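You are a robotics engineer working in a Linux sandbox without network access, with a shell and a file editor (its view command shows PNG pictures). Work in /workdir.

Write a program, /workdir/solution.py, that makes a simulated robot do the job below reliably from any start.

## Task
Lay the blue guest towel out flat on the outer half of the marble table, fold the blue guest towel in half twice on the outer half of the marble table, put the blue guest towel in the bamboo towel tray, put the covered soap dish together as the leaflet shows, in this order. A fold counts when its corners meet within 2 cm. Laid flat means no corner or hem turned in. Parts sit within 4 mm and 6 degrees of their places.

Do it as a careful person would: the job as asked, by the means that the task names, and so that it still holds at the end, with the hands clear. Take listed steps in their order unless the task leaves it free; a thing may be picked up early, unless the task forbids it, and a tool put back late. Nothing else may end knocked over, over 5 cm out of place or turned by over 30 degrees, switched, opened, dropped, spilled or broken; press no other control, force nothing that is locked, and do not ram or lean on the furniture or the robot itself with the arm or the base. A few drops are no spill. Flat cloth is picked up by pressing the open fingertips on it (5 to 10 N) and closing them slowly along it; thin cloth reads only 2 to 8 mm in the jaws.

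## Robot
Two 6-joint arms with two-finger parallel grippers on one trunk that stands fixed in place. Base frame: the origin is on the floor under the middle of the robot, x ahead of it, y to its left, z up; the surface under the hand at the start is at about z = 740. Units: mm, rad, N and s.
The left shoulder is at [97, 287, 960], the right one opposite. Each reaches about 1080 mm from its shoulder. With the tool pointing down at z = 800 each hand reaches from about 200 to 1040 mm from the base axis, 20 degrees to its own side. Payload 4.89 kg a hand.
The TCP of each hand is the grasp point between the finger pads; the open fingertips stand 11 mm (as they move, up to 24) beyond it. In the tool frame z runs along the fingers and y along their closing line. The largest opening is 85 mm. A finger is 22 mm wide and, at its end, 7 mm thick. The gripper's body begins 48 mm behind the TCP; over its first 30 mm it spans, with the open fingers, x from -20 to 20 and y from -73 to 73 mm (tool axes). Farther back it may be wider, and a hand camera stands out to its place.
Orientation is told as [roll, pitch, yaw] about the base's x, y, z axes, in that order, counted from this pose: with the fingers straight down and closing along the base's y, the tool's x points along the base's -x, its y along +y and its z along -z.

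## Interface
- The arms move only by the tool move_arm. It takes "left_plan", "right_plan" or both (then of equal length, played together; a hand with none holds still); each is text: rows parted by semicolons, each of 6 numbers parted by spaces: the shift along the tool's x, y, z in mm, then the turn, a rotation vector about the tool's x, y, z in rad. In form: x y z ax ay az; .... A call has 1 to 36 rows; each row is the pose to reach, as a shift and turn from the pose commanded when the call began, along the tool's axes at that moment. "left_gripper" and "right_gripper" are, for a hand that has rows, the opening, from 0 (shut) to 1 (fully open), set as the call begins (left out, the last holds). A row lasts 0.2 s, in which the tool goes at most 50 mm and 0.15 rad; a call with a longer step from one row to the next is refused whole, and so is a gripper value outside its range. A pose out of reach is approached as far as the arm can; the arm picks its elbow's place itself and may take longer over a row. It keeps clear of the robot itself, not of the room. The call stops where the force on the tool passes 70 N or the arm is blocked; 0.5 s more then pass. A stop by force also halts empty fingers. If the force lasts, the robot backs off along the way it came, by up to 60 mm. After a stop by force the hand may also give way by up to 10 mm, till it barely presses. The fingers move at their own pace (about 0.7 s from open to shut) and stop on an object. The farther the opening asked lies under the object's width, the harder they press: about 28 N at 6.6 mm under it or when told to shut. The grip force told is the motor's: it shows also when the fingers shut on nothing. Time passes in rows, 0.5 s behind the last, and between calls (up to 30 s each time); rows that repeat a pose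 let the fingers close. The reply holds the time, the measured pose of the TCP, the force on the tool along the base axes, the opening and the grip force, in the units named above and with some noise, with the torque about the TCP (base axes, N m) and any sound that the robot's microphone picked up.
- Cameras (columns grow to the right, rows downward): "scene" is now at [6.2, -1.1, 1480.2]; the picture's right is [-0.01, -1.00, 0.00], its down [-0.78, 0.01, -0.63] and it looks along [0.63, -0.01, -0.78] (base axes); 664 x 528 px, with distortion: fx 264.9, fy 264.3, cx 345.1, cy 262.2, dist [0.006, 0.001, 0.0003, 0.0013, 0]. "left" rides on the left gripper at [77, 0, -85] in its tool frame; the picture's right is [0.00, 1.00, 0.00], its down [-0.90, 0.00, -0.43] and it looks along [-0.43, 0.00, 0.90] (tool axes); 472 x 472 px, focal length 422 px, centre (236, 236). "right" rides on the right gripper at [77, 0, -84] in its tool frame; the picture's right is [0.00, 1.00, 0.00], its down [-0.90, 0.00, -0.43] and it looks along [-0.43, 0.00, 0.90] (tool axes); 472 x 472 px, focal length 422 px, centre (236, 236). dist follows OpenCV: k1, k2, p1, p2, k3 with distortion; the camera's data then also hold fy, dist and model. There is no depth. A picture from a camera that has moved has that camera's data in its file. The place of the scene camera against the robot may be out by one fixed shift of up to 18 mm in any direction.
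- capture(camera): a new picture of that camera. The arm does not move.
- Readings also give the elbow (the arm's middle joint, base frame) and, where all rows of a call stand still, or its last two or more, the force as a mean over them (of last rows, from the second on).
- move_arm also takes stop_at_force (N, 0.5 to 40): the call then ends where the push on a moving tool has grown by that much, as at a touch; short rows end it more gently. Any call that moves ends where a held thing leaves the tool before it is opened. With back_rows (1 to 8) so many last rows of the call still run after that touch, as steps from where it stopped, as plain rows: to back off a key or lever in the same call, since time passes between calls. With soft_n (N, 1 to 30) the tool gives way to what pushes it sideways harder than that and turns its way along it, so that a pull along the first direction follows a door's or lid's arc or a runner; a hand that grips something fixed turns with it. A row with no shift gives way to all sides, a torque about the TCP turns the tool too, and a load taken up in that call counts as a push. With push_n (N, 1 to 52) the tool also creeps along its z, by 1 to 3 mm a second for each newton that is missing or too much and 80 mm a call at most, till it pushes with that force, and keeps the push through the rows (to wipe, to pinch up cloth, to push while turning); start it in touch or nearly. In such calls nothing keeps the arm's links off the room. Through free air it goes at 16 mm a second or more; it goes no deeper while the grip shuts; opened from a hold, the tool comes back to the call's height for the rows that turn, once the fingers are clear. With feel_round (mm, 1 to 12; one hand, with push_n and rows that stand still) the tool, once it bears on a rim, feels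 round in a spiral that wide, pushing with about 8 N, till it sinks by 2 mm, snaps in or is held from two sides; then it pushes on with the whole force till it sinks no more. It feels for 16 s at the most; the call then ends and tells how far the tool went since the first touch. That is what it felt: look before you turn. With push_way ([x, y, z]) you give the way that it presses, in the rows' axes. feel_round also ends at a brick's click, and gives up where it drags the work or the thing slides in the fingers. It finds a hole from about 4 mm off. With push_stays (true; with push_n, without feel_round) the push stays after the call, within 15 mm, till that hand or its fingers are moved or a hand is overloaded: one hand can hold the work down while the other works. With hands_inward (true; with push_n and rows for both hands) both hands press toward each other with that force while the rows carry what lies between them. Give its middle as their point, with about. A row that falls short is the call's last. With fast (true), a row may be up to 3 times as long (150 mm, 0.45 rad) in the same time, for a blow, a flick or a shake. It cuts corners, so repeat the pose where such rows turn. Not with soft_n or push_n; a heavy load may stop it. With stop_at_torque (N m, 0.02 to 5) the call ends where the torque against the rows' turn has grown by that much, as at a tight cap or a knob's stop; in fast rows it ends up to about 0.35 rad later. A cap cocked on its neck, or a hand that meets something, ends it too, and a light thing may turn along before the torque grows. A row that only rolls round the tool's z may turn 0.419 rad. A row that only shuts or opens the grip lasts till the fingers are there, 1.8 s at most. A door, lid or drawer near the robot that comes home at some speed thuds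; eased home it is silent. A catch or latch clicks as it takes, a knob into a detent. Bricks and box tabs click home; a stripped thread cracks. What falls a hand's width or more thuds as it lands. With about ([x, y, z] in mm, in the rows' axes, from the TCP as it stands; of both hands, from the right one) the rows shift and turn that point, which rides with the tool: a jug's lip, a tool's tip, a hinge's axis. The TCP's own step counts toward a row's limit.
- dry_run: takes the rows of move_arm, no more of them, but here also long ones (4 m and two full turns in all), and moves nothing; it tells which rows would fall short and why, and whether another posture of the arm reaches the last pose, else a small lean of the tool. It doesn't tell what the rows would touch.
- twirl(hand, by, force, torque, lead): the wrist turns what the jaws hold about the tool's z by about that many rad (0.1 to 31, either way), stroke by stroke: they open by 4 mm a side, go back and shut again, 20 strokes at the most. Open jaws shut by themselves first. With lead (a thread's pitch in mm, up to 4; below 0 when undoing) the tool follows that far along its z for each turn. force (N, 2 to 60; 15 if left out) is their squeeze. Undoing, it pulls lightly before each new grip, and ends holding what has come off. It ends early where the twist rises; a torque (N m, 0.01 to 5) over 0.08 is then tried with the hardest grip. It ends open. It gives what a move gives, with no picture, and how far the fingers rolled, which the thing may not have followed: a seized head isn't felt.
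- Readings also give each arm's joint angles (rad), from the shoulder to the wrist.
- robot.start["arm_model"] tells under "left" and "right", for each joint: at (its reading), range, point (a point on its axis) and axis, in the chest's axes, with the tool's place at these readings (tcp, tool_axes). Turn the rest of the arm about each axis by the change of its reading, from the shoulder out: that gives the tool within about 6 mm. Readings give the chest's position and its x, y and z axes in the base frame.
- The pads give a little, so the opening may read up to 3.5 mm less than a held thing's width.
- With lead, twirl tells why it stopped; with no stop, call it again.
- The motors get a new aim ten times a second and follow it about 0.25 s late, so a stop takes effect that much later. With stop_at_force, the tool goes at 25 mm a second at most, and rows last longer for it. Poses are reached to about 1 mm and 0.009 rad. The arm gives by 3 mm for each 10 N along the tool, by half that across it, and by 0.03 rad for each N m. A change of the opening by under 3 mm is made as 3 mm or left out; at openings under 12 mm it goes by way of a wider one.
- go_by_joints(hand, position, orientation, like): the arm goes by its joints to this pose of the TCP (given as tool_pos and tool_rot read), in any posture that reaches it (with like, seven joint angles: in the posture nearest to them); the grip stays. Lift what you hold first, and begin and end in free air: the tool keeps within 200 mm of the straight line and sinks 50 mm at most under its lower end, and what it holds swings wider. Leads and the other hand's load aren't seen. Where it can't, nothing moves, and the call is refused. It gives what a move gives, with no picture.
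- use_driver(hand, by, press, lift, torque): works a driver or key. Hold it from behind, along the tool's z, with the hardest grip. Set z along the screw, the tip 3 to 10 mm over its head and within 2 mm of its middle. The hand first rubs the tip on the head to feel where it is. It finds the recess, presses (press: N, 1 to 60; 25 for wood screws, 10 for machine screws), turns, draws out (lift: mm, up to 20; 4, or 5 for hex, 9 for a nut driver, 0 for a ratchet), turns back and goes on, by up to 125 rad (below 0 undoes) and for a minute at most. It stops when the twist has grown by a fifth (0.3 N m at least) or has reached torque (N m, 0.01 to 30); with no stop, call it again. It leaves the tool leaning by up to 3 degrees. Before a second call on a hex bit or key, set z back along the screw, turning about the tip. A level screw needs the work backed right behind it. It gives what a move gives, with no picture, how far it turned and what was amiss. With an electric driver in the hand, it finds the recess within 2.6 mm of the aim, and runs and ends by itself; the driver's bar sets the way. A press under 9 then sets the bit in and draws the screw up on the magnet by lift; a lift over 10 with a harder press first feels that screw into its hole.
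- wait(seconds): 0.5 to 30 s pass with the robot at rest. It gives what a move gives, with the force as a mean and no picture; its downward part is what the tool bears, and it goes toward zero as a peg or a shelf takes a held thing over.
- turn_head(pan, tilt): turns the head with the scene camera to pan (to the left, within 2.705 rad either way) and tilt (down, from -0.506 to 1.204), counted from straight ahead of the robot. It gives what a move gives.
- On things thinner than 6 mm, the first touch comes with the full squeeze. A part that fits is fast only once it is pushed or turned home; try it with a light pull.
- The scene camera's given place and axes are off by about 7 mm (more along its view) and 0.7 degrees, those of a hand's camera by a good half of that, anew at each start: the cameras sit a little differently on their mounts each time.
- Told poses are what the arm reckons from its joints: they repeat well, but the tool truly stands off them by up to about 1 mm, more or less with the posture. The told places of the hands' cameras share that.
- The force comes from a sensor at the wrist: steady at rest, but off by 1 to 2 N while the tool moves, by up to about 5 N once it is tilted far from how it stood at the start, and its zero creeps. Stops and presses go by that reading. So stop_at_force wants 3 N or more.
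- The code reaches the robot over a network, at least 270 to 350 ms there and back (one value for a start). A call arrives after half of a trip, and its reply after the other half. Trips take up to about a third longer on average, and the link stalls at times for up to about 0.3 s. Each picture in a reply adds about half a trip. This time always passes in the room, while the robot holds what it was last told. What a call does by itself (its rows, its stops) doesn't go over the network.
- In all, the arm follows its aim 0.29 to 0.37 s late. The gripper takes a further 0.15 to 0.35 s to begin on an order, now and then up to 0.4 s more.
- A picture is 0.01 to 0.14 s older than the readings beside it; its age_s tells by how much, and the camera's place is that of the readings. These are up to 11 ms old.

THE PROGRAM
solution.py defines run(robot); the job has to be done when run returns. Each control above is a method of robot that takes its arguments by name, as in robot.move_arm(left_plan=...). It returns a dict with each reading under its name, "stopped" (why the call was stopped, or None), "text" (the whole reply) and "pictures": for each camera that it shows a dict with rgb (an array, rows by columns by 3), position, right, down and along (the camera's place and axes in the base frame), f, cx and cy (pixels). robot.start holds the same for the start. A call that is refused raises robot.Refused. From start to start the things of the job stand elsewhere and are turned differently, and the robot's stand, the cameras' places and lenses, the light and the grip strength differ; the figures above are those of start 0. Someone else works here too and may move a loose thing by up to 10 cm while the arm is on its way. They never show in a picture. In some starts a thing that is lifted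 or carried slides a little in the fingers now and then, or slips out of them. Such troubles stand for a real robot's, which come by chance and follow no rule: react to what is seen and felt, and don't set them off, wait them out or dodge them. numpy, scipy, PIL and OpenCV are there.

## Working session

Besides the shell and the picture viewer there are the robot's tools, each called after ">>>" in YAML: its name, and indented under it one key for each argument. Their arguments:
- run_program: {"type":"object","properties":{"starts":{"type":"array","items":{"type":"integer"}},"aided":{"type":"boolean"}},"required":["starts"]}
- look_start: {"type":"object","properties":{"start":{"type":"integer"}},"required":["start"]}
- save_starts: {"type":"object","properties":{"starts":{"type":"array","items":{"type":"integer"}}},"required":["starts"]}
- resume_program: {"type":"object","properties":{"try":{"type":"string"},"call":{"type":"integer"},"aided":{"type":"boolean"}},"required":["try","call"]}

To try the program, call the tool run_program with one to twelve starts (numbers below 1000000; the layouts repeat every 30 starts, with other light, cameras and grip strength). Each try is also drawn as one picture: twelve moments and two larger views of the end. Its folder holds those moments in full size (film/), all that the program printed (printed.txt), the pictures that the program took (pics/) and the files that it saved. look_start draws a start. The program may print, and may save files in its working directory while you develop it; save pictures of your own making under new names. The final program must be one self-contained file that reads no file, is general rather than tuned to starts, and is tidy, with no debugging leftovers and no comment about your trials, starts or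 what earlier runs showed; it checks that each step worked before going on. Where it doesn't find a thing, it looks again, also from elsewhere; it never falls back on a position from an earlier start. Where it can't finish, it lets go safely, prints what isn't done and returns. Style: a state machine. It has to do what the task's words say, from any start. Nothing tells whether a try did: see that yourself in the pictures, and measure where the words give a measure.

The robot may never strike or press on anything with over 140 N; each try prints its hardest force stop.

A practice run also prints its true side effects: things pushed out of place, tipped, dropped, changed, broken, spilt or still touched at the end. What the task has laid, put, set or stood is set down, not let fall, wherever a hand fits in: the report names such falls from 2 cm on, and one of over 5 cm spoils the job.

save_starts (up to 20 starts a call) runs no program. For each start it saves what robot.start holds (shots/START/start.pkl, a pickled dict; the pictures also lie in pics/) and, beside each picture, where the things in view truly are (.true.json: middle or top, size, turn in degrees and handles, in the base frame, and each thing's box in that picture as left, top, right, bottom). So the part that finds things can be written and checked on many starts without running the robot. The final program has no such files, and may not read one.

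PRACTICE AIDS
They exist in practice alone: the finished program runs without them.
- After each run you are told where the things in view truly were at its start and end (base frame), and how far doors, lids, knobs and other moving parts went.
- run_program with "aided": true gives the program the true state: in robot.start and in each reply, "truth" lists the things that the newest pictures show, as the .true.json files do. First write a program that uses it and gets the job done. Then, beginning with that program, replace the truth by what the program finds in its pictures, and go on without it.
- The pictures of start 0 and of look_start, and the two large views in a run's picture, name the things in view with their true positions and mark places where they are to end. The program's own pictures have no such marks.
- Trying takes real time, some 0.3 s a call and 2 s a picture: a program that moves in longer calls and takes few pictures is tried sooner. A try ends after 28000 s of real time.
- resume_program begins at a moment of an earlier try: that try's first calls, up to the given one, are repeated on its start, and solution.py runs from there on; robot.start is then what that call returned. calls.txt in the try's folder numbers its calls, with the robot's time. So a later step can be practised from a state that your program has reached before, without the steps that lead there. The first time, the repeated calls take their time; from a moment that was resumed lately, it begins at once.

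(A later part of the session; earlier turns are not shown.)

```bash
cd /workdir; cat src/f_job.py
```

```text
# ---------------------------------------------------------------- the job

STEPS = ('lay the towel out flat', 'fold the towel in half', 'fold the towel in half again',
         'put the towel in the tray', 'put the soap dish together')

ROOM = 570.0                # free length of table that laying the towel out takes
EDGE_MARGIN = 22.0          # between the table's front edge and the towel
FIRST_FOLD = dict(opening=52.0, inset=35.0, bias=5.0, hang=128.0, run=80.0, way=-1.0)
SECOND_FOLD = dict(opening=70.0, bias=7.0, run=100.0)
STOWING = dict(opening=70.0, depth=52.0, run=75.0, tilt=0.1)

Part = namedtuple('Part', 'name shape seat closing width depth tolerance')
PARTS = (
    Part('drain grid', GRID, level((0, 0, 5)), 1, 56.0, 6.5, 3.2),
    Part('first soap', SOAP, level((23.5, 0, 27), np.pi / 2), 0, 46.0, 16.0, 2.0),
    Part('second soap', SOAP, level((-23.5, 0, 27), np.pi / 2), 0, 46.0, 16.0, 2.0),
    Part('cover', COVER, level((0, 0, 6)), 0, 22.0, 16.0, 3.2),
)


def grasp_on(part):
    """The tool's pose in the axes of the part that it holds."""
    axes = downward(0.0 if part.closing else np.pi / 2)
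    return Pose(UP * (part.shape.size[2] - part.depth + fingertip(part.width)), axes)


def turned_for(part, pose, yaw):
    """Of the part's two equal poses, half a turn apart, the one held with the tool's yaw nearer to yaw."""
    tool = compose(pose, grasp_on(part))
    return pose if -tool.axes[:, 0] @ turn(yaw * UP)[:, 0] >= 0 else compose(pose, level(np.zeros(3), np.pi))


def misplacement(shape, pose, seat):
    """How far a part is off its seat: sideways, in height, in yaw and in tilt."""
    offset = shape.middle(pose) - shape.middle(seat)
    yaw = wrap(heading(pose.axes[:, 0]) - heading(seat.axes[:, 0]), np.pi)
    return distance(offset[:2], 0), abs(offset[2]), abs(yaw), tilt_of(pose)


def choose_corners(tips, middle, front, avoid):
    """Two free corners on one edge of the towel, the left hand's first."""
    pairs = []
    for index, one in enumerate(tips):
        for other in tips[:index]:
            left, right = sorted((one, other), key=lambda tip: -tip.place @ (0.6, 1, 0))
            span = at(left.place - right.place, 0)
            outward = np.cross(unit(span), UP)
            aside = (left.place - middle) @ outward
            if not 170 < distance(span, 0) < TOWEL_LENGTH + 25:
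                continue
            cost = sum(tip.clutter + 0.0003 * (tip.place[0] - front)
                       + 0.15 * any(distance(tip.place[:2], place[:2]) < 70 for place in avoid) for tip in (left, right))
            cost += 0.2 * (abs(aside) < 35) + 0.2 * (aside < 0 and distance(span, 0) > TOWEL_WIDTH + 25)
            pairs.append((cost, {'left': left, 'right': right}))
    return min(pairs, key=lambda pair: pair[0])[1] if pairs else None


class Job:
    """The state machine. Each state is a method that returns the next one."""

    def __init__(self, robot):
        self.arms = Arms(robot)
        self.done = 0
        self.tries = {}
        self.front = self.middle_y = self.limit = None
        self.tray = self.tray_home = self.board = self.dish = None
        self.cloth = self.tips = self.ends = None
        self.last_held = []
        self.loose = {}
        self.seated = 0
        self.resume = self.survey

    def run(self):
        state = self.survey
        try:
            while state:
                try:
                    state = state()
                except Interrupted as stop:
                    print('Interrupted:', stop)
                    state = self.recover
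        except Trouble as trouble:
            print('Giving up:', trouble)
            self.leave()
        for step in STEPS[self.done:]:
            print('Not done:', step)

    def attempt(self, what, limit):
        self.tries[what] = self.tries.get(what, 0) + 1
        if self.tries[what] > limit:
            raise Trouble('could not ' + what)

    # ------------------------------------------------------------ finding things

    def overlook(self, places):
        """Pictures of the whole depth of the table's outer half, for each hand from above its y."""
        return self.arms.look_from({hand: Pose(np.array([self.front + 85, y, 1250]), downward())
                                    for hand, y in places.items()})

    def search(self, name, hand, y, find):
        for shift in (0, 110, -60, 220):
            found = find(self.overlook({hand: y + SIDE[hand] * shift}))
            if found:
                return found
        raise Trouble('cannot find the ' + name)

    def search_tray(self, y):
        self.tray = self.search('tray', 'right', y, lambda views: find_tray(views, self.front))

    def survey(self):
        self.attempt('find the table and the towel', 4)
        shift = np.array([(0, 0, 0), (120, 0, 0), (-60, -150, 0), (60, 150, 0)][self.tries['find the table and the towel'] - 1])
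        views = self.arms.look_from({hand: Pose(shift + (400, 120 + 210 * SIDE[hand], 1250), downward()) for hand in HANDS})
        self.front = find_front_edge(views)
        if self.front is None:
            return self.survey
        self.cloth = find_cloth(views, (self.front + 200, 120 + shift[1]), TABLE_Z + 20, (380, 900), 2.0)
        return self.find_surroundings if self.cloth else self.survey

    def find_surroundings(self):
        y = self.cloth.middle[1]
        views = self.overlook({'left': y + 320, 'right': y - 300})
        self.tray = find_tray(views[1:], self.front)
        if not self.tray:
            self.search_tray(y - 300)
        self.tray_home = self.tray
        self.board = find_board(views[:1], self.front)
        if not self.board:
            self.board = self.search('soap board', 'left', y + 320, lambda more: find_board(more, self.front))
            views = self.overlook({'left': self.board.place[1]})
        things = [(BOARD, self.board)] + [(shape, pose) for shape in (SOAP, GRID)
                                          for pose in spot(shape, views[:1], self.front, self.board)
                                          if pose.place[0] < self.front + 380]
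        self.limit = min(to_base(pose, shape.vertices)[:, 1].min() for shape, pose in things)
        self.middle_y = self.limit - 45 - TOWEL_LENGTH / 2
        return self.make_room

    # ------------------------------------------------------------ the tray

    def slide_tray(self, goal):
        """Take the tray by its right wall and slide it to the goal. Returns whether it was found to be there."""
        arms = self.arms
        wall = Pose(np.array([3 - TRAY.size[0] / 2, 0, 38]), downward(-np.pi / 2))
        arms.rise(['right'], 900)
        view, = arms.look_from({'right': viewpoint(self.tray.place - 40 * LEFT, 400, downward())})
        tray, share = TRAY.fit([view], self.tray, STANDING, (10, 5, 2))
        if share < 0.55:
            self.search_tray(self.tray.place[1])
            return False
        self.tray = tray
        if distance(tray.place, goal.place) < 12:
            return True
        grasp = compose(tray, wall)
        arms.move(Leg({'right': shifted(grasp, 60 * UP)}), Leg({'right': grasp}, 25), grip={'right': 30})
        arms.stay(['right'], opening=0)
        if 3 < arms.opening('right') < 12:
            arms.move(Leg({'right': compose(goal, wall)}, 25))
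            self.tray = goal
        arms.release(['right'], 30)
        return False

    def make_room(self):
        """Slide the tray aside for the time that the towel needs the table."""
        self.resume = self.make_room
        self.attempt('slide the tray aside', 5)
        excess = to_base(self.tray_home, TRAY.vertices)[:, 1].max() - (self.limit - ROOM)
        goal = shifted(self.tray_home, -max(excess, 0) * LEFT)
        return self.inspect_towel if self.slide_tray(goal) else self.make_room

    def return_tray(self):
        self.resume = self.return_tray
        self.attempt('slide the tray back', 5)
        return self.find_dish if self.slide_tray(self.tray_home) else self.return_tray

    # ------------------------------------------------------------ laying the towel out

    def look_at_towel(self, middle):
        poses = {hand: viewpoint(at(middle, TABLE_Z) + 55 * SIDE[hand] * LEFT, 540, downward(0, 0.12, -0.2 * SIDE[hand]))
                 for hand in HANDS}
        self.arms.rise(HANDS, 880)
        farther = max(HANDS, key=lambda hand: -SIDE[hand] * (self.arms.aim[hand].place[1] - middle[1]))
        if abs(self.arms.aim['left'].place[1] - self.arms.aim['right'].place[1]) < 220:
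            self.arms.move(Leg({farther: poses[farther]}), grip={farther: OPEN})
        return self.arms.look_from(poses)

    def inspect_towel(self):
        self.resume, self.done = self.inspect_towel, 0
        self.attempt('lay the towel out flat', 12)
        middle = np.array([self.front + 175, self.middle_y, TABLE_Z])
        for shift in (0, 120, -240):
            views = self.look_at_towel(middle + shift * LEFT)
            self.cloth = find_cloth(views, middle, TABLE_Z + LAYER)
            if self.cloth:
                break
        else:
            raise Trouble('cannot find the towel')
        if not self.cloth.whole:
            views += self.look_at_towel(self.cloth.middle)
            self.cloth = find_cloth(views, self.cloth.middle, TABLE_Z + LAYER)
        on_table = self.cloth.outline[:, 0].min() > self.front
        if self.cloth.lies_flat() and on_table and self.cloth.lengthwise()[1] > 0.9:
            self.done = 1
            return self.fold_lengthwise
        self.tips = choose_corners(find_tips(views[-2:], self.cloth.middle), self.cloth.middle, self.front, self.last_held)
        return self.lay_out if self.tips else self.shake_out

    def lay_out(self):
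        """Take two corners, lift and stretch the edge between them, and lay the towel down with a drag."""
        arms, tips = self.arms, self.tips
        span = at(tips['left'].place - tips['right'].place, 0)
        side = np.sign(np.cross(span, tips['left'].place - self.cloth.middle)[2]) or 1.0

        def plan(long_edge):
            way, across = (-side * AHEAD, LEFT) if long_edge else (side * LEFT, AHEAD)
            return way, across, {hand: unit(-way - SIDE[hand] * across) for hand in HANDS}

        _, _, inward = plan(distance(span, 0) > TOWEL_WIDTH + 25)
        finger = {hand: -np.sign(inward[hand][1]) for hand in HANDS}

        def tool_axes(hand, toward_cloth):
            return downward(heading(finger[hand] * toward_cloth) + np.pi / 2)

        poses = {hand: reaching(hand, at(tip.place + 16 * tip.inward, TABLE_Z + 9), tool_axes(hand, tip.inward), 52)
                 for hand, tip in tips.items()}
        views = arms.look_from({hand: shifted(pose, 140 * UP) for hand, pose in poses.items()})
        for hand, view in zip(poses, views):
            near = find_cloth([view], tips[hand].place, tips[hand].place[2], (300, 300))
            if not near or all(distance(tip.place, tips[hand].place) > 25 for tip in near.tips()):
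                return self.inspect_towel
        self.last_held = [tip.place for tip in tips.values()]
        if not arms.pinch(poses, 52):
            return self.inspect_towel

        centre = np.array([self.front + 115, self.middle_y + 30, TABLE_Z + 410])

        def hanging(direction, half, axes):
            return {hand: reaching(hand, centre + SIDE[hand] * half * direction, axes[hand]) for hand in HANDS}

        def held_span():
            return distance(arms.fingertips('left'), arms.fingertips('right'))

        axes = {hand: tool_axes(hand, inward[hand]) for hand in HANDS}
        direction, half = unit(span), min(held_span() / 2, 190 if distance(span, 0) > TOWEL_WIDTH + 25 else 112)
        arms.move(Leg({hand: shifted(arms.aim[hand], 80 * UP) for hand in HANDS}, 30), Leg(hanging(direction, half, axes), 40))
        for widest in (150, 235):
            apart = {hand: shifted(arms.aim[hand], SIDE[hand] * (widest - held_span() / 2) * direction) for hand in HANDS}
            if widest > held_span() / 2 and arms.feel(Leg(apart, 5), 3):
                break
        half = min(held_span() / 2 - 2, 205)
        way, across, inward = plan(half > 152)
        axes = {hand: tool_axes(hand, inward[hand]) for hand in HANDS}
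        swing = wrap(heading(across) - heading(direction))
        legs = [Leg(hanging(turn(angle * UP) @ direction, half, axes))
                for angle in np.linspace(0, swing, 1 + int(abs(swing) // 1.2), endpoint=False)[1:]]
        if half > 152:
            end, length, run = self.front + (EDGE_MARGIN + 265 if way[0] > 0 else EDGE_MARGIN + 35), 275, 50 if way[0] > 0 else 25
            end = np.array([end, self.middle_y, 0])
        else:
            end, length, run = self.limit - (69 if way[1] > 0 else 503), 425, 60
            end = np.array([self.front + EDGE_MARGIN + TOWEL_WIDTH / 2 - 6, end, 0])
        ends = {hand: end + SIDE[hand] * half * across for hand in HANDS}
        arms.move(*legs, *dragging(ends, axes, way, length, run, TABLE_Z, 9, 36)[half > 152:])
        self.last_held = list(ends.values())
        arms.release(HANDS, 45)
        return self.inspect_towel

    def shake_out(self):
        """Lift the towel by one point and lay it down in a line, so that other corners come to show."""
        self.resume, self.done = self.inspect_towel, 0
        self.attempt('bring out the corners of the towel', 3)
        arms = self.arms
        arms.rise(HANDS, 900)
        self.park('left')
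        tip = min(self.cloth.tips(), key=lambda tip: tip.clutter, default=Tip(self.cloth.middle, LEFT, 0))
        axes = closing_along(tip.inward, 0)
        grasp = reaching('right', at(tip.place + 16 * tip.inward, TABLE_Z + 12), axes, 52)
        arms.move(Leg({'right': shifted(grasp, 140 * UP)}))
        if arms.pinch({'right': grasp}, 52):
            end = np.array([self.front + 170, self.middle_y - 200, 0])
            legs = dragging({'right': end}, {'right': downward()}, -LEFT, 420, 20, TABLE_Z, 12, 40)
            arms.move(Leg({'right': shifted(arms.aim['right'], 250 * UP)}), *legs)
            arms.release(['right'], 45)
        self.last_held = []
        return self.inspect_towel

    # ------------------------------------------------------------ folding

    def look_at_ends(self, places, along, away, z):
        """Each hand looks closely at its end of the towel."""
        across = np.cross(UP, along)
        views = self.arms.look_from({hand: viewpoint(at(places[hand], z) - 40 * SIDE[hand] * along, away,
                                                     closing_along(across, -SIDE[hand] * np.pi / 2)) for hand in HANDS})
        ends = {}
        for hand, view in zip(HANDS, views):
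            cloth = find_cloth([view], places[hand], z, (420, 320), 1.0)
            ends[hand] = cloth.end(SIDE[hand] * along) if cloth else None
        return ends if all(ends.values()) else None

    def fold_lengthwise(self):
        """Lift the towel by its long middle line, so that the halves hang side by side, and lay it down."""
        arms, fold = self.arms, FIRST_FOLD
        along = self.cloth.lengthwise()
        places = {hand: self.cloth.box.place + SIDE[hand] * along * self.cloth.length / 2 for hand in HANDS}
        ends = self.look_at_ends(places, along, 390, TABLE_Z + LAYER)
        if not ends or any(distance(ends[hand].middle[:2], places[hand][:2]) > 25 for hand in HANDS):
            return self.inspect_towel
        along = unit(ends['left'].middle - ends['right'].middle)
        way = fold['way'] * np.cross(along, UP)
        poses = {hand: reaching(hand, end.middle - SIDE[hand] * fold['inset'] * along - fold['bias'] * way + 8 * UP,
                                closing_along(way, -SIDE[hand] * np.pi / 2), fold['opening']) for hand, end in ends.items()}
        if not arms.pinch(poses, fold['opening']):
            return self.inspect_towel
        half = distance(arms.fingertips('left'), arms.fingertips('right')) / 2 + 1.5
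        way = fold['way'] * AHEAD
        centre = np.array([self.front + EDGE_MARGIN + 85, self.middle_y, TABLE_Z])
        last = {hand: centre + 54 * way + SIDE[hand] * half * LEFT for hand in HANDS}
        axes = {hand: downward(-SIDE[hand] * np.pi / 2) for hand in HANDS}
        arms.move(Leg({hand: shifted(arms.aim[hand], (fold['hang'] + 25) * UP) for hand in HANDS}, 25),
                  *dragging(last, axes, way, fold['hang'], fold['run'], TABLE_Z, 14, 20)[1:])
        arms.release(HANDS, 36)
        places = {hand: centre + SIDE[hand] * (half + fold['inset']) * LEFT for hand in HANDS}
        self.ends = self.look_at_ends(places, LEFT, 290, TABLE_Z + LAYER)
        return self.check_strip

    def check_strip(self):
        """Halves that miss each other make the strip wider than half the towel."""
        if not self.ends:
            return self.inspect_towel
        length = distance(self.ends['left'].middle, self.ends['right'].middle)
        widths = [end.width for end in self.ends.values()]
        if abs(length - TOWEL_LENGTH) > 30 or max(abs(np.array(widths) - TOWEL_WIDTH / 2)) > 20:
            return self.inspect_towel
        self.done = 2
        return self.fold_across

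    def fold_across(self):
        """Lift the strip by its middle and lay it down doubled."""
        arms, fold = self.arms, SECOND_FOLD
        left, right = self.ends['left'].middle, self.ends['right'].middle
        along, hang = unit(left - right), distance(left, right) / 2 - 24
        grasp = reaching('right', (left + right) / 2 + fold['bias'] * along + 11 * UP, closing_along(along, 0), fold['opening'])
        arms.move(Leg({'left': self.parking('left')}), Leg({'right': shifted(grasp, 120 * UP)}), grip={'right': fold['opening']})
        if not arms.pinch({'right': grasp}, fold['opening']):
            return self.inspect_towel
        last = np.array([self.front + 135, self.middle_y + 60 - hang, TABLE_Z])
        arms.move(Leg({'right': shifted(arms.aim['right'], (hang + 25) * UP)}, 28),
                  *dragging({'right': last}, {'right': downward()}, -LEFT, hang, fold['run'], TABLE_Z, 20, 22)[1:])
        arms.release(['right'], 45)
        self.look_at_stack(last + 80 * LEFT, TABLE_Z)
        return self.check_stack

    def look_at_stack(self, middle, floor):
        for away in (340, 480):
            view, = self.arms.look_from({'right': viewpoint(at(middle, floor), away, downward(0, 0.2))})
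            self.cloth = find_cloth([view], middle, floor + 2 * LAYER, (500, 560), 1.0)
            if self.cloth and self.cloth.whole:
                break
            middle = self.cloth.middle if self.cloth else middle

    def stack_is_neat(self):
        return bool(self.cloth and self.cloth.whole and abs(self.cloth.length - TOWEL_LENGTH / 2) < 30
                    and abs(self.cloth.width - TOWEL_WIDTH / 2) < 30)

    def check_stack(self):
        if not self.stack_is_neat():
            return self.inspect_towel
        self.done = 3
        return self.stow

    def stow(self):
        """Take the stack by its fold and lay it into the tray."""
        self.attempt('put the towel in the tray', 4)
        arms, carry = self.arms, STOWING
        along = self.cloth.lengthwise()
        fold, hem = self.cloth.end(-along), self.cloth.end(along)
        if not (fold and hem):
            return self.inspect_towel
        axes = lean(closing_along(along, 0), -along, carry['tilt'])
        grasp = reaching('right', fold.middle + (carry['depth'] - carry['opening'] / 2) * along + 14 * UP, axes, carry['opening'])
        if not arms.pinch({'right': grasp}, carry['opening']):
            self.look_at_stack(self.cloth.middle, TABLE_Z)
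            return self.check_stack
        hang = distance(fold.middle, hem.middle) - 0.6 * carry['depth']
        way, held = -self.tray.axes[:, 0], arms.aim['right']
        axes = closing_along(way, 0)
        legs = dragging({'right': self.tray.place + (hang - 112) * way}, {'right': axes}, way, hang, carry['run'], TRAY_FLOOR, 22, 22)
        arms.move(Leg({'right': shifted(held, 20 * along + 60 * UP)}, 25),
                  Leg({'right': Pose(held.place + 70 * along + (hang + 40) * UP, axes)}, 35), *legs)
        arms.release(['right'], 45)
        self.look_at_stack(self.tray.place, TRAY_FLOOR)
        return self.check_tray

    def check_tray(self):
        if not self.stack_is_neat():
            raise Trouble('the towel came apart on its way to the tray')
        if (abs(to_own(self.tray, self.cloth.outline)[:, :2]) > TRAY.size[:2] / 2).any():
            return self.stow
        self.done = 4
        return self.return_tray

    # ------------------------------------------------------------ the soap dish

    def spot_parts(self, shapes, shift=0.0):
        self.arms.rise(['left'], 880)
        views = self.overlook({'left': self.board.place[1] + shift})
        for shape in shapes:
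            self.loose[shape] = spot(shape, views, self.front, self.board)

    def find_dish(self):
        self.resume = self.find_dish
        self.attempt('find the soap dish', 6)
        self.park('right')
        self.spot_parts((DISH, GRID, SOAP, COVER), (0, 0, 60, -60)[self.tries['find the soap dish'] % 4 - 1])
        for guess in self.loose[DISH]:
            if all(distance(guess.place, cover.place) > 60 for cover in self.loose[COVER][:1]):
                views = [self.arms.look_from({'left': viewpoint(guess.place + shift, 230, downward(0, 0.15, roll))})[0]
                         for shift, roll in ((15 * AHEAD, 0.25), (15 * AHEAD, 0))]
                dish, share = DISH.fit(views, guess, (10, 10, 1, 0.005, 0.005, 0.1))
                if share > 0.6:
                    self.dish = dish
                    return self.fetch_part
        return self.find_dish

    def seat_of(self, part):
        return compose(self.dish, part.seat)

    def examine(self, part, guess):
        """The part's pose from two close pictures, the second from straight over it; None if it is not there."""
        views, pose = [], turned_for(part, guess, 0)
        for offset in (np.array([25, 50, 95]), np.array([0, 0, 85])):
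            tool = compose(level(pose.place, heading(pose.axes[:, 0])), grasp_on(part))
            views += self.arms.look_from({'left': shifted(tool, offset)})
            pose, share = part.shape.fit(views, pose, LYING, (9, 6, 4, 2, 1.5))
            if share < 0.45:
                return None
        return pose

    def fetch_part(self):
        self.resume = self.look_for_part
        arms, part = self.arms, PARTS[self.seated]
        placed = [self.seat_of(other).place for other in PARTS[:self.seated] if other.shape is part.shape]
        guesses = [guess for guess in self.loose[part.shape] if all(distance(guess.place[:2], seat[:2]) > 22 for seat in placed)]
        pose = self.examine(part, guesses[0]) if guesses else None
        if not pose:
            return self.look_for_part
        self.attempt('seat the ' + part.name, 6)
        self.loose[part.shape] = guesses[1:]
        grasp = compose(pose, grasp_on(part))
        arms.move(Leg({'left': shifted(grasp, -35 * grasp.axes[:, 2])}, 30), grip={'left': part.width + 16})
        if arms.feel(Leg({'left': grasp}, 5), 6):
            arms.rise(['left'], grasp.place[2] + 60)
            return self.look_for_part
        arms.stay(['left'], opening=max(part.width - 10, 0))
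        if abs(arms.opening('left') - part.width + 1) > 4:
            arms.release(['left'], part.width + 16)
            return self.look_for_part
        self.origin = grasp
        return self.place_part

    def look_for_part(self):
        part = PARTS[self.seated]
        what = 'find the ' + part.name
        self.attempt(what, 7)
        self.spot_parts((GRID, SOAP, COVER), (0, 0, 60, -60)[self.tries[what] % 4 - 1])
        return self.fetch_part

    def carry(self, part, goal):
        """Bring the held part to the tool's goal, no higher than it takes to clear the other parts."""
        start = self.arms.aim['left']
        line = np.linspace(start.place, goal.place, 12)[:, :2]
        floor = self.dish.place[2] + (20, 27, 49, 49)[self.seated] + 12
        for shape, poses in self.loose.items():
            for pose in poses:
                room = np.linalg.norm(line - pose.place[:2], axis=1).min() - (part.shape.size[0] + shape.size[0]) * 0.6
                if room < 5 and shape is not DISH:
                    floor = max(floor, pose.place[2] + shape.size[2] + 14)
        z = max(floor + grasp_on(part).place[2], goal.place[2])
        self.arms.move(Leg({'left': Pose(at(start.place, z), start.axes)}, 20), Leg({'left': Pose(at(goal.place, z), goal.axes)}, 30),
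                       Leg({'left': goal}, 20), hold=1)

    def set_down(self, goal):
        """Lower the held part till it bears. Returns how far above the goal the tool stopped."""
        self.arms.feel(Leg({'left': shifted(goal, -1.0 * UP)}, 2.2), 4)
        return self.arms.tool('left').place[2] - goal.place[2]

    def put_back(self, part):
        self.carry(part, shifted(self.origin, 15 * UP))
        self.set_down(self.origin)
        self.arms.release(['left'], part.width + 16)

    def place_part(self):
        arms, part = self.arms, PARTS[self.seated]
        grasp = grasp_on(part)
        seat = turned_for(part, self.seat_of(part), heading(-arms.aim['left'].axes[:, 0]))
        self.carry(part, shifted(compose(seat, grasp), 26 * UP))
        view = arms.look('left')
        slack = (5, 0.3, 2, 0.02, 0.06, 0.01) if part.closing else (0.3, 5, 2, 0.06, 0.02, 0.05 if part.shape is COVER else 0.01)
        held, share = part.shape.fit([view], compose(view.tool, inverse(grasp)), slack)
        if share > 0.35:
            grasp = compose(inverse(held), view.tool)
        view.hide(held, part.shape.vertices * 1.03)
        self.hide_seated(view)
        dish, share = DISH.fit([view], self.dish, (1, 1, 0.1, 0.001, 0.001, 0.01), (4, 2, 1.5))
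        if share < 0.15 or distance(dish.place, self.dish.place) > 3:
            self.put_back(part)
            return self.find_dish
        goal = compose(seat, grasp)
        arms.move(Leg({'left': shifted(goal, (8 if part.shape is SOAP else 19) * UP)}, 10))
        gap = self.set_down(goal)
        if gap > 5 and part.shape is not SOAP:
            arms.stay(['left'], 2, push_n=8, feel_round=5)
            gap = arms.tool('left').place[2] - goal.place[2]
        if gap > 5:
            self.put_back(part)
            return self.find_dish
        arms.release(['left'], part.width + 10, 30)
        return self.check_part

    def hide_seated(self, view):
        for part in PARTS[:self.seated]:
            view.hide(self.seat_of(part), part.shape.vertices * 1.04)

    def check_part(self):
        arms, part = self.arms, PARTS[self.seated]
        seat, axes = self.seat_of(part), arms.aim['left'].axes
        away = 270 if part.shape is COVER else 215
        view, = arms.look_from({'left': viewpoint(DISH.middle(self.dish), away, downward(heading(-axes[:, 0]), 0))})
        pose, share = part.shape.fit([view], seat, (10, 10, 2, 0.05, 0.05, 0.2))
        if share < 0.45:
            return self.look_for_part
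        view.hide(pose, part.shape.vertices * 1.03)
        self.hide_seated(view)
        dish, share = DISH.fit([view], self.dish, (3, 3, 0.1, 0.001, 0.001, 0.03), (4, 2, 1.5))
        if share > 0.6:
            self.dish = dish
        aside, height, yaw, tilt = misplacement(part.shape, pose, self.seat_of(part))
        if aside > part.tolerance or height > 4 or yaw > 0.06 or tilt > 0.08:
            self.loose[part.shape].insert(0, pose)
            return self.fetch_part
        self.seated += 1
        if self.seated < len(PARTS):
            return self.fetch_part
        self.done = len(STEPS)
        return self.finish

    # ------------------------------------------------------------ ending and mishaps

    def parking(self, hand):
        return Pose(np.array([self.front + 70, self.middle_y + 330 * SIDE[hand], 1020]), downward(-0.6 * SIDE[hand]))

    def park(self, hand):
        self.arms.rise([hand], 900)
        self.arms.move(Leg({hand: self.parking(hand)}))

    def let_go(self):
        """Lower whatever the hands hold till it bears, open them and lift them clear."""
        arms = self.arms
        holding = [hand for hand in HANDS if arms.readings[hand + '_gripper_force'] > 10 and arms.opening(hand) > 1]
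        if holding:
            low = {hand: shifted(arms.aim[hand], UP * min(TABLE_Z + 20 - arms.fingertips(hand)[2], 0)) for hand in holding}
            if max(arms.opening(hand) for hand in holding) < 15:
                arms.play({hand: path[:36] for hand, path in arms.rows([Leg(low, 30)]).items()})
            else:
                arms.feel(Leg(low, 5), 4)
            arms.release(holding, min(max(arms.opening(hand) for hand in holding) + 25, OPEN))
        arms.rise(HANDS, 900)

    def recover(self):
        self.attempt('move freely', 10)
        self.let_go()
        return self.resume

    def finish(self):
        self.arms.rise(HANDS, 950)

    def leave(self):
        """Let go of everything and bring the tray back to its place."""
        try:
            self.let_go()
            if self.tray_home and distance(self.tray.place, self.tray_home.place) > 12:
                self.slide_tray(self.tray_home)
            self.finish()
        except (Interrupted, Trouble) as stop:
            print('Could not tidy up:', stop)


def run(robot):
    Job(robot).run()
```

View /workdir/start0/pics/000_scene.png

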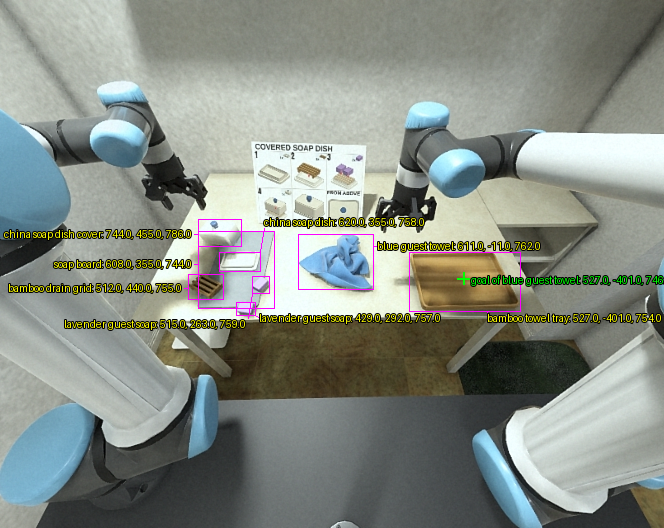

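```bash
cd /workdir; cat dev/lib.py; cat dev/mock.py; cat dev/exp5.py | head -220; ls runs/010_start0; ls shots/0; cat shots/0/pics/*scene*.true.json 2>/dev/null | head -c 5000
```

```text
import sys,glob,pickle,time
sys.path.insert(0,'/workdir/dev')
for _f in sorted(glob.glob('/workdir/src/[a-d]_*.py')): exec(compile(open(_f).read(),_f,'exec'))
from cam import logs,get,thing,label,mont,save
np.set_printoptions(precision=2,suppress=True,linewidth=200)
def mounts(L,start=None):
    M={}
    for h in HANDS:
        c=[calibrate(e['pic']) for e in L if e['cam']==h and e['width']>84][:3]
        if start is not None: c.append(calibrate(pickle.load(open(f'/workdir/shots/{start}/start.pkl','rb'))['pictures'][h]))
        M[h]=max(c,key=lambda c:c.share)
    return M
def V(e,M): return View(e['pic'],M[e['cam']],e['width'])
def draw(view,items,k=2,crop=None):
    im=cv2.resize((255*(np.clip(view.rgb,0,255)/255)**.7).astype(np.uint8),None,fx=k,fy=k,interpolation=cv2.INTER_CUBIC)
    for shape,pose in items:
        for pts,px,n,ch,c in shape.outline(view,pose):
            for p in px: cv2.circle(im,tuple(np.rint((p+.5)*k-.5).astype(int)),0 if k<3 else 1,(255,0,0),-1)
    if crop:
        c=np.clip(((view.project(to_base(items[0][1],items[0][0].size*UP/2))+.5)*k).astype(int),crop//2,472*k-crop//2); im=im[c[1]-crop//2:c[1]+crop//2,c[0]-crop//2:c[0]+crop//2]
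    return im
def show(ch): return np.clip(ch.rgb[::-1,::-1],0,255).astype(np.uint8).copy()
def px(ch,p):
    c=(np.asarray(p)[:2]-ch.corner[:2])/ch.cell
    return int(round(ch.rgb.shape[1]-1-c[1])),int(round(ch.rgb.shape[0]-1-c[0]))
"""Kinematics-only stand-in used to smoke-test the program's flow."""
import pickle,json,numpy as np,runpy,sys,os
from scipy.spatial.transform import Rotation as Rot
R0=np.diag([-1.,1.,-1.])
class Refused(Exception): pass
class Mock:
    Refused=Refused
    def __init__(s,n):
        s.start=pickle.load(open(f'/workdir/shots/{n}/start.pkl','rb'))
        s.start['truth']=json.load(open(f'/workdir/shots/{n}/pics/000_scene.true.json'))['things']
        s.o={k:v for k,v in s.start.items() if k not in('pictures','arm_model')}
        s.P={h:(np.array(s.o[h+'_tool_pos']),Rot.from_euler('xyz',s.o[h+'_tool_rot']).as_matrix()@R0) for h in('left','right')}
    def move_arm(s,**a):
        n=[]
        for h in s.P:
            if h+'_plan' in a:
                rows=np.array([[float(v) for v in r.split()] for r in a[h+'_plan'].split(';')]); n.append(len(rows))
                assert 1<=len(rows)<=36
                k=3 if a.get('fast') else 1
                q=np.vstack([np.zeros(6),rows])
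                assert np.linalg.norm(np.diff(q[:,:3],axis=0),axis=1).max()<=50*k,'step'
                r=Rot.from_rotvec(q[:,3:]); assert (r[:-1].inv()*r[1:]).magnitude().max()<=.15*k+1e-6,'turn'
                p,R=s.P[h]; s.P[h]=(p+R@rows[-1,:3],R@r[-1].as_matrix())
                s.o[h+'_tool_pos']=list(s.P[h][0].round(1)); s.o[h+'_tool_rot']=list(Rot.from_matrix(s.P[h][1]@R0).as_euler('xyz'))
                if h+'_gripper' in a:
                    assert 0<=a[h+'_gripper']<=1; s.o[h+'_width']=max(4,85*a[h+'_gripper'])
        assert len(set(n))==1
        s.o['t']+=.2*n[0]+1.0
        return dict(s.o,pictures={})
    def dry_run(s,**a): return dict(text='dry',stopped=None)
    def wait(s,seconds): return dict(s.o,pictures={})
    def capture(s,camera):
        s.o['t']+=.35
        return dict(text='taken',stopped=None,truth=s.start['truth'],pictures={camera:s.start['pictures'][camera]})
if __name__=='__main__':
    os.makedirs('/tmp/mock',exist_ok=True); os.chdir('/tmp/mock')
    m=Mock(int(sys.argv[1])); runpy.run_path('/workdir/solution.py')['run'](m); print('sim time',m.o['t'])
import numpy as np, cv2, time, pickle, builtins
from scipy.spatial.transform import Rotation as Rot
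_f=open('log.txt','w')
def print(*a,**k): builtins.print(*a,file=_f,flush=True)
np.set_printoptions(precision=1,suppress=True,linewidth=200)
R0=np.diag([-1.,1.,-1.]); UP=np.array([0,0,1.]); HANDS=('left','right')
def orient(yaw=0.,pitch=0.,roll=0.):
    return Rot.from_euler('xyz',[roll,pitch,yaw]).as_matrix()@R0
def wrap(a,p=2*np.pi): return (a+p/2)%p-p/2
def unit(v): v=np.asarray(v,float); return v/np.linalg.norm(v)
def at(xy,z): return np.array([xy[0],xy[1],z],float)
LOG=[]
class Rig:
    def __init__(s,robot):
        s.r=robot; s.last=dict(robot.start); s.cmd={}
        for h in HANDS: s.sync(h)
    def pose(s,h):
        r=s.last[h+'_tool_rot']
        return np.array(s.last[h+'_tool_pos'],float),orient(r[2],r[1],r[0])
    def sync(s,h): s.cmd[h]=s.pose(h)
    def rows(s,h,path):
        p0,Q=s.cmd[h]
        return '; '.join(' '.join('%.4f'%v for v in np.r_[Q.T@(p-p0),Rot.from_matrix(Q.T@R).as_rotvec()]) for p,R in path)
    def play(s,paths,grip=None,tag='',**kw):
        a=dict(kw)
        for h,p in paths.items(): a[h+'_plan']=s.rows(h,p)
        for h,g in (grip or {}).items(): a[h+'_gripper']=g/85
        o=s.r.move_arm(**a); s.last.update(o)
        note=o['text'][:o['text'].find('t: ')].strip() if not o['text'].startswith('t: ') else ''
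        for h,p in paths.items():
            if o['stopped'] or 'push_n' in kw or note: s.sync(h)
            else: s.cmd[h]=p[-1]
        print('%5.1f'%o['t'],tag,' | '.join('%s %s F%s w%.1f g%.0f'%(h[0],np.array(o[h+'_tool_pos']),np.array(o[h+'_ft_force']),o[h+'_width'],o[h+'_gripper_force']) for h in paths),note[:230])
        return o
    def go(s,*legs,grip=None,step=45.,turn=.14,hold=0,tag='',**kw):
        hands=[h for h in HANDS if any(h in l for l in legs)]
        cur={h:s.cmd[h] for h in hands}; paths={h:[] for h in hands}
        for leg in legs:
            G={h:(np.array(leg[h][0],float),cur[h][1] if leg[h][1] is None else leg[h][1]) if h in leg else cur[h] for h in hands}
            V={h:Rot.from_matrix(cur[h][1].T@G[h][1]).as_rotvec() for h in hands}
            n=max(1,*[int(np.ceil(max(np.linalg.norm(G[h][0]-cur[h][0])/leg.get('step',step),np.linalg.norm(V[h])/turn))) for h in hands])
            for h in hands:
                p0,Q=cur[h]
                paths[h]+=[(p0+(G[h][0]-p0)*k/n,Q@Rot.from_rotvec(V[h]*k/n).as_matrix()) for k in range(1,n+1)]
            cur=G
        for h in hands: paths[h]+=[cur[h]]*hold
        for k in range(0,len(paths[hands[0]]),36):
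            out=s.play({h:p[k:k+36] for h,p in paths.items()},grip,tag,**kw)
            if out['stopped']: break
        return out
    def look(s,c,tag=''):
        s.last.update(s.r.capture(camera=c)); p=s.last['pictures'][c]
        LOG.append(dict(tag=tag,cam=c,pic=p,truth=s.last.get('truth'),pose=None if c=='scene' else s.pose(c),width=None if c=='scene' else s.last[c+'_width']))
        return p
def find(tr,name): return [t for t in tr if t['name']==name]
def tw(g,tag=''):
    t=find(g.last['truth'],'blue guest towel')
    if t: print('   towel',tag,np.array(t[0]['own_corners']).astype(int).tolist(),'open',t[0]['lies_open'],'top',t[0]['top_z'])
    return (np.array(t[0]['own_corners']),t[0]['lies_open']) if t else (None,0)
def project(c,P):
    d=np.asarray(P,float)-c['position']
    z=d@c['along']; x=d@c['right']/z; y=d@c['down']/z
    if c.get('dist') is not None:
        k1,k2,p1,p2,k3=c['dist']; r=x*x+y*y; s=1+k1*r+k2*r*r+k3*r**3
        x,y=x*s+2*p1*x*y+p2*(r+2*x*x),y*s+p1*(r+2*y*y)+2*p2*x*y
    return np.stack([c['cx']+c['f']*x,c['cy']+c.get('fy',c['f'])*y],-1)
def blue_at(c,P):
    uv=project(c,P).astype(np.float32)-.5
    o=cv2.remap(c['rgb'],uv[...,0],uv[...,1],cv2.INTER_LINEAR).astype(float)
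    return o[...,2]>1.25*o[...,0]
def inward(c,p,r=35):
    X,Y=np.meshgrid(np.arange(-r,r+1.),np.arange(-r,r+1.))
    m=blue_at(c,np.stack([X+p[0],Y+p[1],X*0+p[2]],-1))&(X*X+Y*Y<r*r)
    return unit([X[m].mean(),Y[m].mean()])
def grip_R(v,near,tilt=0):
    """closing along v (inward), yaw nearest to `near`; tilt lowers the outer finger"""
    yaw=near+wrap(np.arctan2(v[1],v[0])-np.pi/2-near,np.pi)
    return Rot.from_rotvec(tilt*np.cross(at(v,0),UP)).as_matrix()@orient(yaw)
SH={'left':np.array([60,420.]),'right':np.array([60,-420.])}
def looks(g,tag,hs=HANDS):
    for h in hs: g.look(h,tag)
    return tw(g,tag)
def lastpic(h): return [e for e in LOG if e['cam']==h][-1]['pic']
def tipl(w): return np.interp(w,[0,30,50,60,70,85],[24,23.5,21,19,16,11])
def lean(R,d,a):
    """wrist leans toward direction d by a"""
    return Rot.from_rotvec(a*np.cross(UP,at(d,0))).as_matrix()@R
def reach(h,tip,R,ext=24):
    """pose with the fingertips at tip, leaning toward the shoulder as far as needed"""
    v=tip[:2]-SH[h]; r=np.sqrt(max(v@v-134**2,1)); a=np.arange(0,1.15,.01); T=242+ext
    ok=np.hypot(r-T*np.sin(a)-100*np.cos(a),tip[2]-960+T*np.cos(a)-100*np.sin(a))<790
    R=lean(R,-unit(v),a[np.argmax(ok)] if ok.any() else a[-1])
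    return tip-R[:,2]*ext,R
def pinch(g,T,z,tag,f=7,rows=3,see=True):
    # T: hand -> (centre xy, R, w)
    P={h:at(p,z)-R[:,2]*tipl(w) for h,(p,R,w) in T.items()}
    g.go({h:(P[h]+60*UP,T[h][1]) for h in T},{**{h:(P[h],None) for h in T},'step':30},grip={h:T[h][2] for h in T},tag=tag+' down')
    for k in range(3):
        o=g.play({h:[g.cmd[h]]*rows for h in T},push_n=f,tag='push')
        if min(o[h+'_ft_force'][2] for h in T)>3: break
    o=g.play({h:[g.cmd[h]]*2 for h in T},{h:0 for h in T},push_n=f,tag='shut')
    if see: looks(g,tag+'shut',list(T))
    return o
def over(g,tx,ty,tag):
    g.go({h:(g.cmd[h][0]+UP*80,None) for h in HANDS},{'left':([tx-110,ty+150,1090],orient(-.6,.15)),'right':([tx-110,ty-150,1090],orient(.6,.15))},tag='over')
    return looks(g,tag)
def dragpath(E,Q,d,L,run,zb,zend,tilt,step):
    # E: hand -> final fingertip xy
    legs=[]
    for s,z,a,st in ((-run,L+40,0,45),(-run,L+12,0,30),(15-run,L-15,0,15),(.2*L,L-30,.2,step),(.55*L,.68*L,.55,step),(.85*L,.33*L,.85,step),(L-8,zend+16,1,step),(L,zend,1,10)):
        leg={'step':st}
        for h in E: leg[h]=reach(h,at(E[h]+d*(s-L),zb+max(z,zend)),lean(Q[h],d,a*tilt))
        legs.append(leg)
    return legs
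def letgo(g,hs,w,tag,see=True):
    g.play({h:[g.cmd[h]] for h in hs},{h:w for h in hs},tag='open')
    if see: looks(g,tag,hs)
    g.go({**{h:(g.cmd[h][0]-g.cmd[h][1][:,2]*45,None) for h in hs},'step':15},tag='off')
def err(C): return np.round(C-C[1]).astype(int).tolist()
def cover(c,p,r=40):
    X,Y=np.meshgrid(np.arange(-r,r+1.),np.arange(-r,r+1.)); k=X*X+Y*Y<r*r
    return blue_at(c,np.stack([X+p[0],Y+p[1],X*0+p[2]],-1))[k].mean()
def outline(c,m,z,r=200):
    X,Y=np.meshgrid(np.arange(-r,r+1.)+m[0],np.arange(-r,r+1.)+m[1])
    k=cv2.morphologyEx(blue_at(c,np.stack([X,Y,X*0+z],-1)).astype(np.uint8),cv2.MORPH_OPEN,np.ones((5,5)))
    n,lab=cv2.connectedComponents(k); k=lab==lab[r,r]
    return np.c_[X[k],Y[k]]
def slide_tray(g,tray,dy):
    p=at(tray[:2]+[0,-147],778)
    g.go({'right':(p+UP*70,orient())},{'right':(p,None),'step':25},grip={'right':30},tag='rim')
    g.play({'right':[g.cmd['right']]},{'right':0},tag='grip')
    g.go({'right':(p+[0,dy,0],None)},step=25,tag='slide')
    g.play({'right':[g.cmd['right']]},{'right':30},tag='open')
    g.go({'right':(p+[0,dy,80],None)})
    return tray+[0,dy,0]
def isflat(C,op):
    S=np.linalg.norm(C-np.roll(C,-1,0),axis=1)
    return op>.96 and min(S[0],S[2])>278 and min(S[1],S[3])>425
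def short_lay(g,C,tx,ty,mock,run=60):
    T={}
    for h,k,near,w,d in (('left',3,-.4,52,42),('right',2,1.6,52,42)):
        v=inward(lastpic(h) if not mock else g.r.start['pictures']['scene'],C[k],45); T[h]=(C[k][:2]+v*(d-w/2),grip_R(v,near),w)
    o=pinch(g,T,749,'S',see=False)
    if min(o['left_width'],o['right_width'])<1:
        g.play({h:[g.cmd[h]] for h in HANDS},{h:50 for h in HANDS},tag='open'); return
    Q={'left':orient(-.78),'right':orient(.78)}
    a,b=g.cmd['left'][0],g.cmd['right'][0]; e=unit((a-b)[:2]); s=min(np.linalg.norm(a-b)/2,115); m=np.array([tx-100,ty+30])
    g.go({**{h:(g.cmd[h][0]+UP*80,None) for h in HANDS},'step':30},{'left':reach('left',at(m+e*s,1150),Q['left']),'right':reach('right',at(m-e*s,1150),Q['right'])},step=40,tag='lift')
    g.go({h:(g.cmd[h][0]+at(e,0)*sg*35,None) for h,sg in (('left',1),('right',-1))},step=5,stop_at_force=3,tag='stretch')
    tip={h:g.pose(h)[0]+g.pose(h)[1][:,2]*24 for h in HANDS}
    half=np.linalg.norm(tip['left']-tip['right'])/2-2; print('span',2*half)
    E={'left':np.array([tx-55+half,ty+198]),'right':np.array([tx-55-half,ty+198])}
    legs=dragpath(E,Q,np.array([0,1.]),425,run,740,9,0,36)
    g.go(*legs[:2],tag='start'); g.look('scene','hang'); tw(g,'hang')
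    g.go(*legs[2:],tag='lay')
    letgo(g,HANDS,45,'Sopen',False)
def long_lay(g,C,tx,ty,mock):
    T={}
    for h,k,near,w,d in (('left',3,-.6,50,38),('right',0,.6,50,38)):
        v=inward(lastpic(h) if not mock else g.r.start['pictures']['scene'],C[k],45); T[h]=(C[k][:2]+v*(d-w/2),grip_R(v,near),w)
    o=pinch(g,T,749,'L',see=False)
    if min(o['left_width'],o['right_width'])<1:
        g.play({h:[g.cmd[h]] for h in HANDS},{h:50 for h in HANDS},tag='open'); return
    Q={'left':orient(-.78),'right':orient(.78)}
    s=min(np.linalg.norm(g.cmd['left'][0]-g.cmd['right'][0])/2,200)-5
    g.go({**{h:(g.cmd[h][0]+UP*80,None) for h in HANDS},'step':30},{'left':([tx-200,ty+s,1085],Q['left']),'right':([tx-200,ty-s,1085],Q['right'])},step=40,tag='lift')
    g.go({'left':([tx-200,ty+225,1085],None),'right':([tx-200,ty-225,1085],None)},step=5,stop_at_force=3,tag='stretch')
    half=np.linalg.norm(g.pose('left')[0]-g.pose('right')[0])/2-1; print('span',2*half)
    E={'left':np.array([tx+72,ty+half]),'right':np.array([tx+72,ty-half])}
    g.go(*dragpath(E,Q,np.array([1.,0]),275,50,740,9,0,32)[1:],tag='lay')
    letgo(g,HANDS,45,'Lopen',False)
def run(robot):
    t0=time.time()
    try: job(robot)
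    finally:
        pickle.dump(LOG,open('log.pkl','wb')); print('wall',time.time()-t0)
def job(robot):
    g=Rig(robot); mock=type(robot).__name__=='Mock'
    C,_=tw(g); b=find(g.last['truth'],'soap board')[0]['centre']; tx,ty=b[0]+5,b[1]-355
    var={(613,0):0,(713,0):1,(513,50):2,(613,200):3,(663,100):1,(563,150):2}[(int(tx),int(ty))]; print('variant',var)
    left=min([ty+260]+[t['centre'][1]-30 for t in find(g.last['truth'],'lavender guest soap')]); ty=left-45-222
    tray=np.array(find(robot.start['truth'],'tray')[0]['top']); dy=left-540-150-tray[1]
    tray=slide_tray(g,tray,dy)
    g.go({'left':([tx-130,ty+190,1100],orient()),'right':([tx-130,ty-100,1100],orient())})
    C,op=looks(g,'first')
    for rnd in range(3):
        free=[cover(lastpic(h),C[k])<.36 for k,h in enumerate(('right','right','left','left'))]; print('free',free)
        if rnd and free[0] and free[3]: long_lay(g,C,tx,ty,mock)
        elif not rnd or free[2] and free[3]: short_lay(g,C,tx,ty,mock)
        elif not mock: return
        C,op=over(g,tx,ty,'flat')
        if isflat(C,op) and C[:,0].min()>tx-228: break
    else:
        if not mock: return
    if mock: C=np.array([[tx+90,ty-220,743],[tx-200,ty-220,743],[tx-200,ty+220,743],[tx+90,ty+220,743]])
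    # fold 1
    w,tilt,ins,hem=[(56,0,30,-170),(56,.35,30,-170),(48,.35,45,-130),(56,0,45,-130)][var]
    A=(C[2]+C[3])[:2]/2; B=(C[0]+C[1])[:2]/2; u=unit(A-B); v=np.array([-u[1],u[0]])
    pinch(g,{'left':(A-u*ins,grip_R(v,-1.57),w),'right':(B+u*ins,grip_R(v,1.57),w)},748,'F1',see=False)
    L=128; half=np.linalg.norm(g.pose('left')[0]-g.pose('right')[0])/2+1.5
    E={'left':np.array([tx+hem+L,ty+half]),'right':np.array([tx+hem+L,ty-half])}
    legs=dragpath(E,{'left':orient(-np.pi/2),'right':orient(np.pi/2)},np.array([1.,0]),L,80,740,14,tilt,20)
    g.go({**{h:(g.cmd[h][0]+UP*(L+25),None) for h in HANDS},'step':25},legs[1],tag='lift'); looks(g,'F1hang',['right'])
    g.go(*legs[2:],tag='lay'); looks(g,'F1end',['right'])
    letgo(g,HANDS,36,'F1open')
    C,op=over(g,tx,ty,'fold1')
    print('fold1 err',C[3]-C[2],C[0]-C[1])
    if mock: C=np.array([[tx-170,ty-220,743],[tx-170,ty-220,743],[tx-170,ty+220,743],[tx-170,ty+220,743]])
    # fold 2
    w,tilt=[(70,0),(70,.5),(60,.5),(80,.3)][var]
    A=(C[2]+C[3])[:2]/2; B=(C[0]+C[1])[:2]/2; u=unit(A-B); n=np.array([u[1],-u[0]])
    M=(A+B)/2+n*72
    g.go({'left':([tx-130,ty+330,950],orient(-1.2)),'right':(at(M,900),grip_R(u,0))})
    pinch(g,{'right':(M,grip_R(u,0),w)},750,'F2',see=False)
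    L=198; d=np.array([0,-1.])
    legs=dragpath({'right':np.array([tx-75,ty+60-L])},{'right':orient()},d,L,100,740,20,tilt,22)
    g.go({'right':(g.cmd['right'][0]+UP*(L+25),None),'step':28},legs[1],tag='lift'); looks(g,'F2hang',['right']); g.look('scene','F2hang')
    g.go(*legs[2:],tag='lay'); looks(g,'F2end',['right'])
    letgo(g,['right'],45,'F2open')
    g.go({'right':([tx-130,ty-50,980],orient(0,.2))})
calls.txt
film
film.png
log.pkl
log.txt
pics
printed.txt
solution.py
pics
start.pkl
{"time_s": 0.0, "things": [{"name": "blue guest towel", "centre": [611.0, -11.0, 762.0], "corners": [[562.0, 99.0, 757.0], [502.0, -104.0, 759.0], [736.0, -50.0, 747.0], [613.0, 149.0, 748.0]], "top_z": 818.0, "own_corners": [[713.0, -77.0, 743.0], [600.0, -56.0, 743.0], [502.0, -104.0, 759.0], [613.0, 149.0, 748.0]], "lies_open": 0.29, "box": [298, 234, 373, 289]}, {"name": "outer half of the marble table", "top": [613.0, 0.0, 740.0], "size": [1270.0, 420.0], "yaw": 90.0}, {"name": "tray", "top": [527.0, -401.0, 746.0], "size": [288.0, 208.0], "yaw": -90.0}, {"name": "bamboo drain grid", "centre": [512.0, 440.0, 755.0], "size": [100.0, 56.0, 22.0], "yaw": -120.0, "tilt": 5, "foot_top_z": [740.0, 771.0], "box": [188, 274, 223, 299]}, {"name": "lavender guest soap", "centre": [429.0, 292.0, 757.0], "size": [46.0, 34.0, 22.0], "yaw": -98.0, "tilt": 18, "foot_top_z": [740.0, 773.0], "box": [236, 302, 255, 315]}, {"name": "lavender guest soap", "centre": [515.0, 263.0, 759.0], "size": [46.0, 34.0, 22.0], "yaw": 147.0, "tilt": 0, "foot_top_z": [748.0, 770.0], "box": [252, 276, 269, 293]}, {"name": "china soap dish cover", "centre": [744.0, 455.0, 786.0], "size": [123.0, 79.0, 78.0], "yaw": -105.0, "tilt": 6, "foot_top_z": [740.0, 833.0], "box": [198, 219, 241, 246]}, {"name": "china soap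 dish", "centre": [620.0, 355.0, 758.0], "size": [130.0, 86.0, 20.0], "yaw": -90.0, "tilt": 0, "foot_top_z": [748.0, 768.0], "box": [219, 252, 260, 271]}, {"name": "soap board", "centre": [608.0, 355.0, 744.0], "size": [190.0, 340.0, 8.0], "yaw": -90.0, "tilt": 0, "foot_top_z": [740.0, 748.0], "box": [198, 231, 274, 308]}, {"name": "bamboo towel tray", "centre": [527.0, -401.0, 754.0], "size": [300.0, 220.0, 28.0], "yaw": -90.0, "tilt": 0, "foot_top_z": [740.0, 768.0], "box": [409, 252, 520, 311]}]}
```

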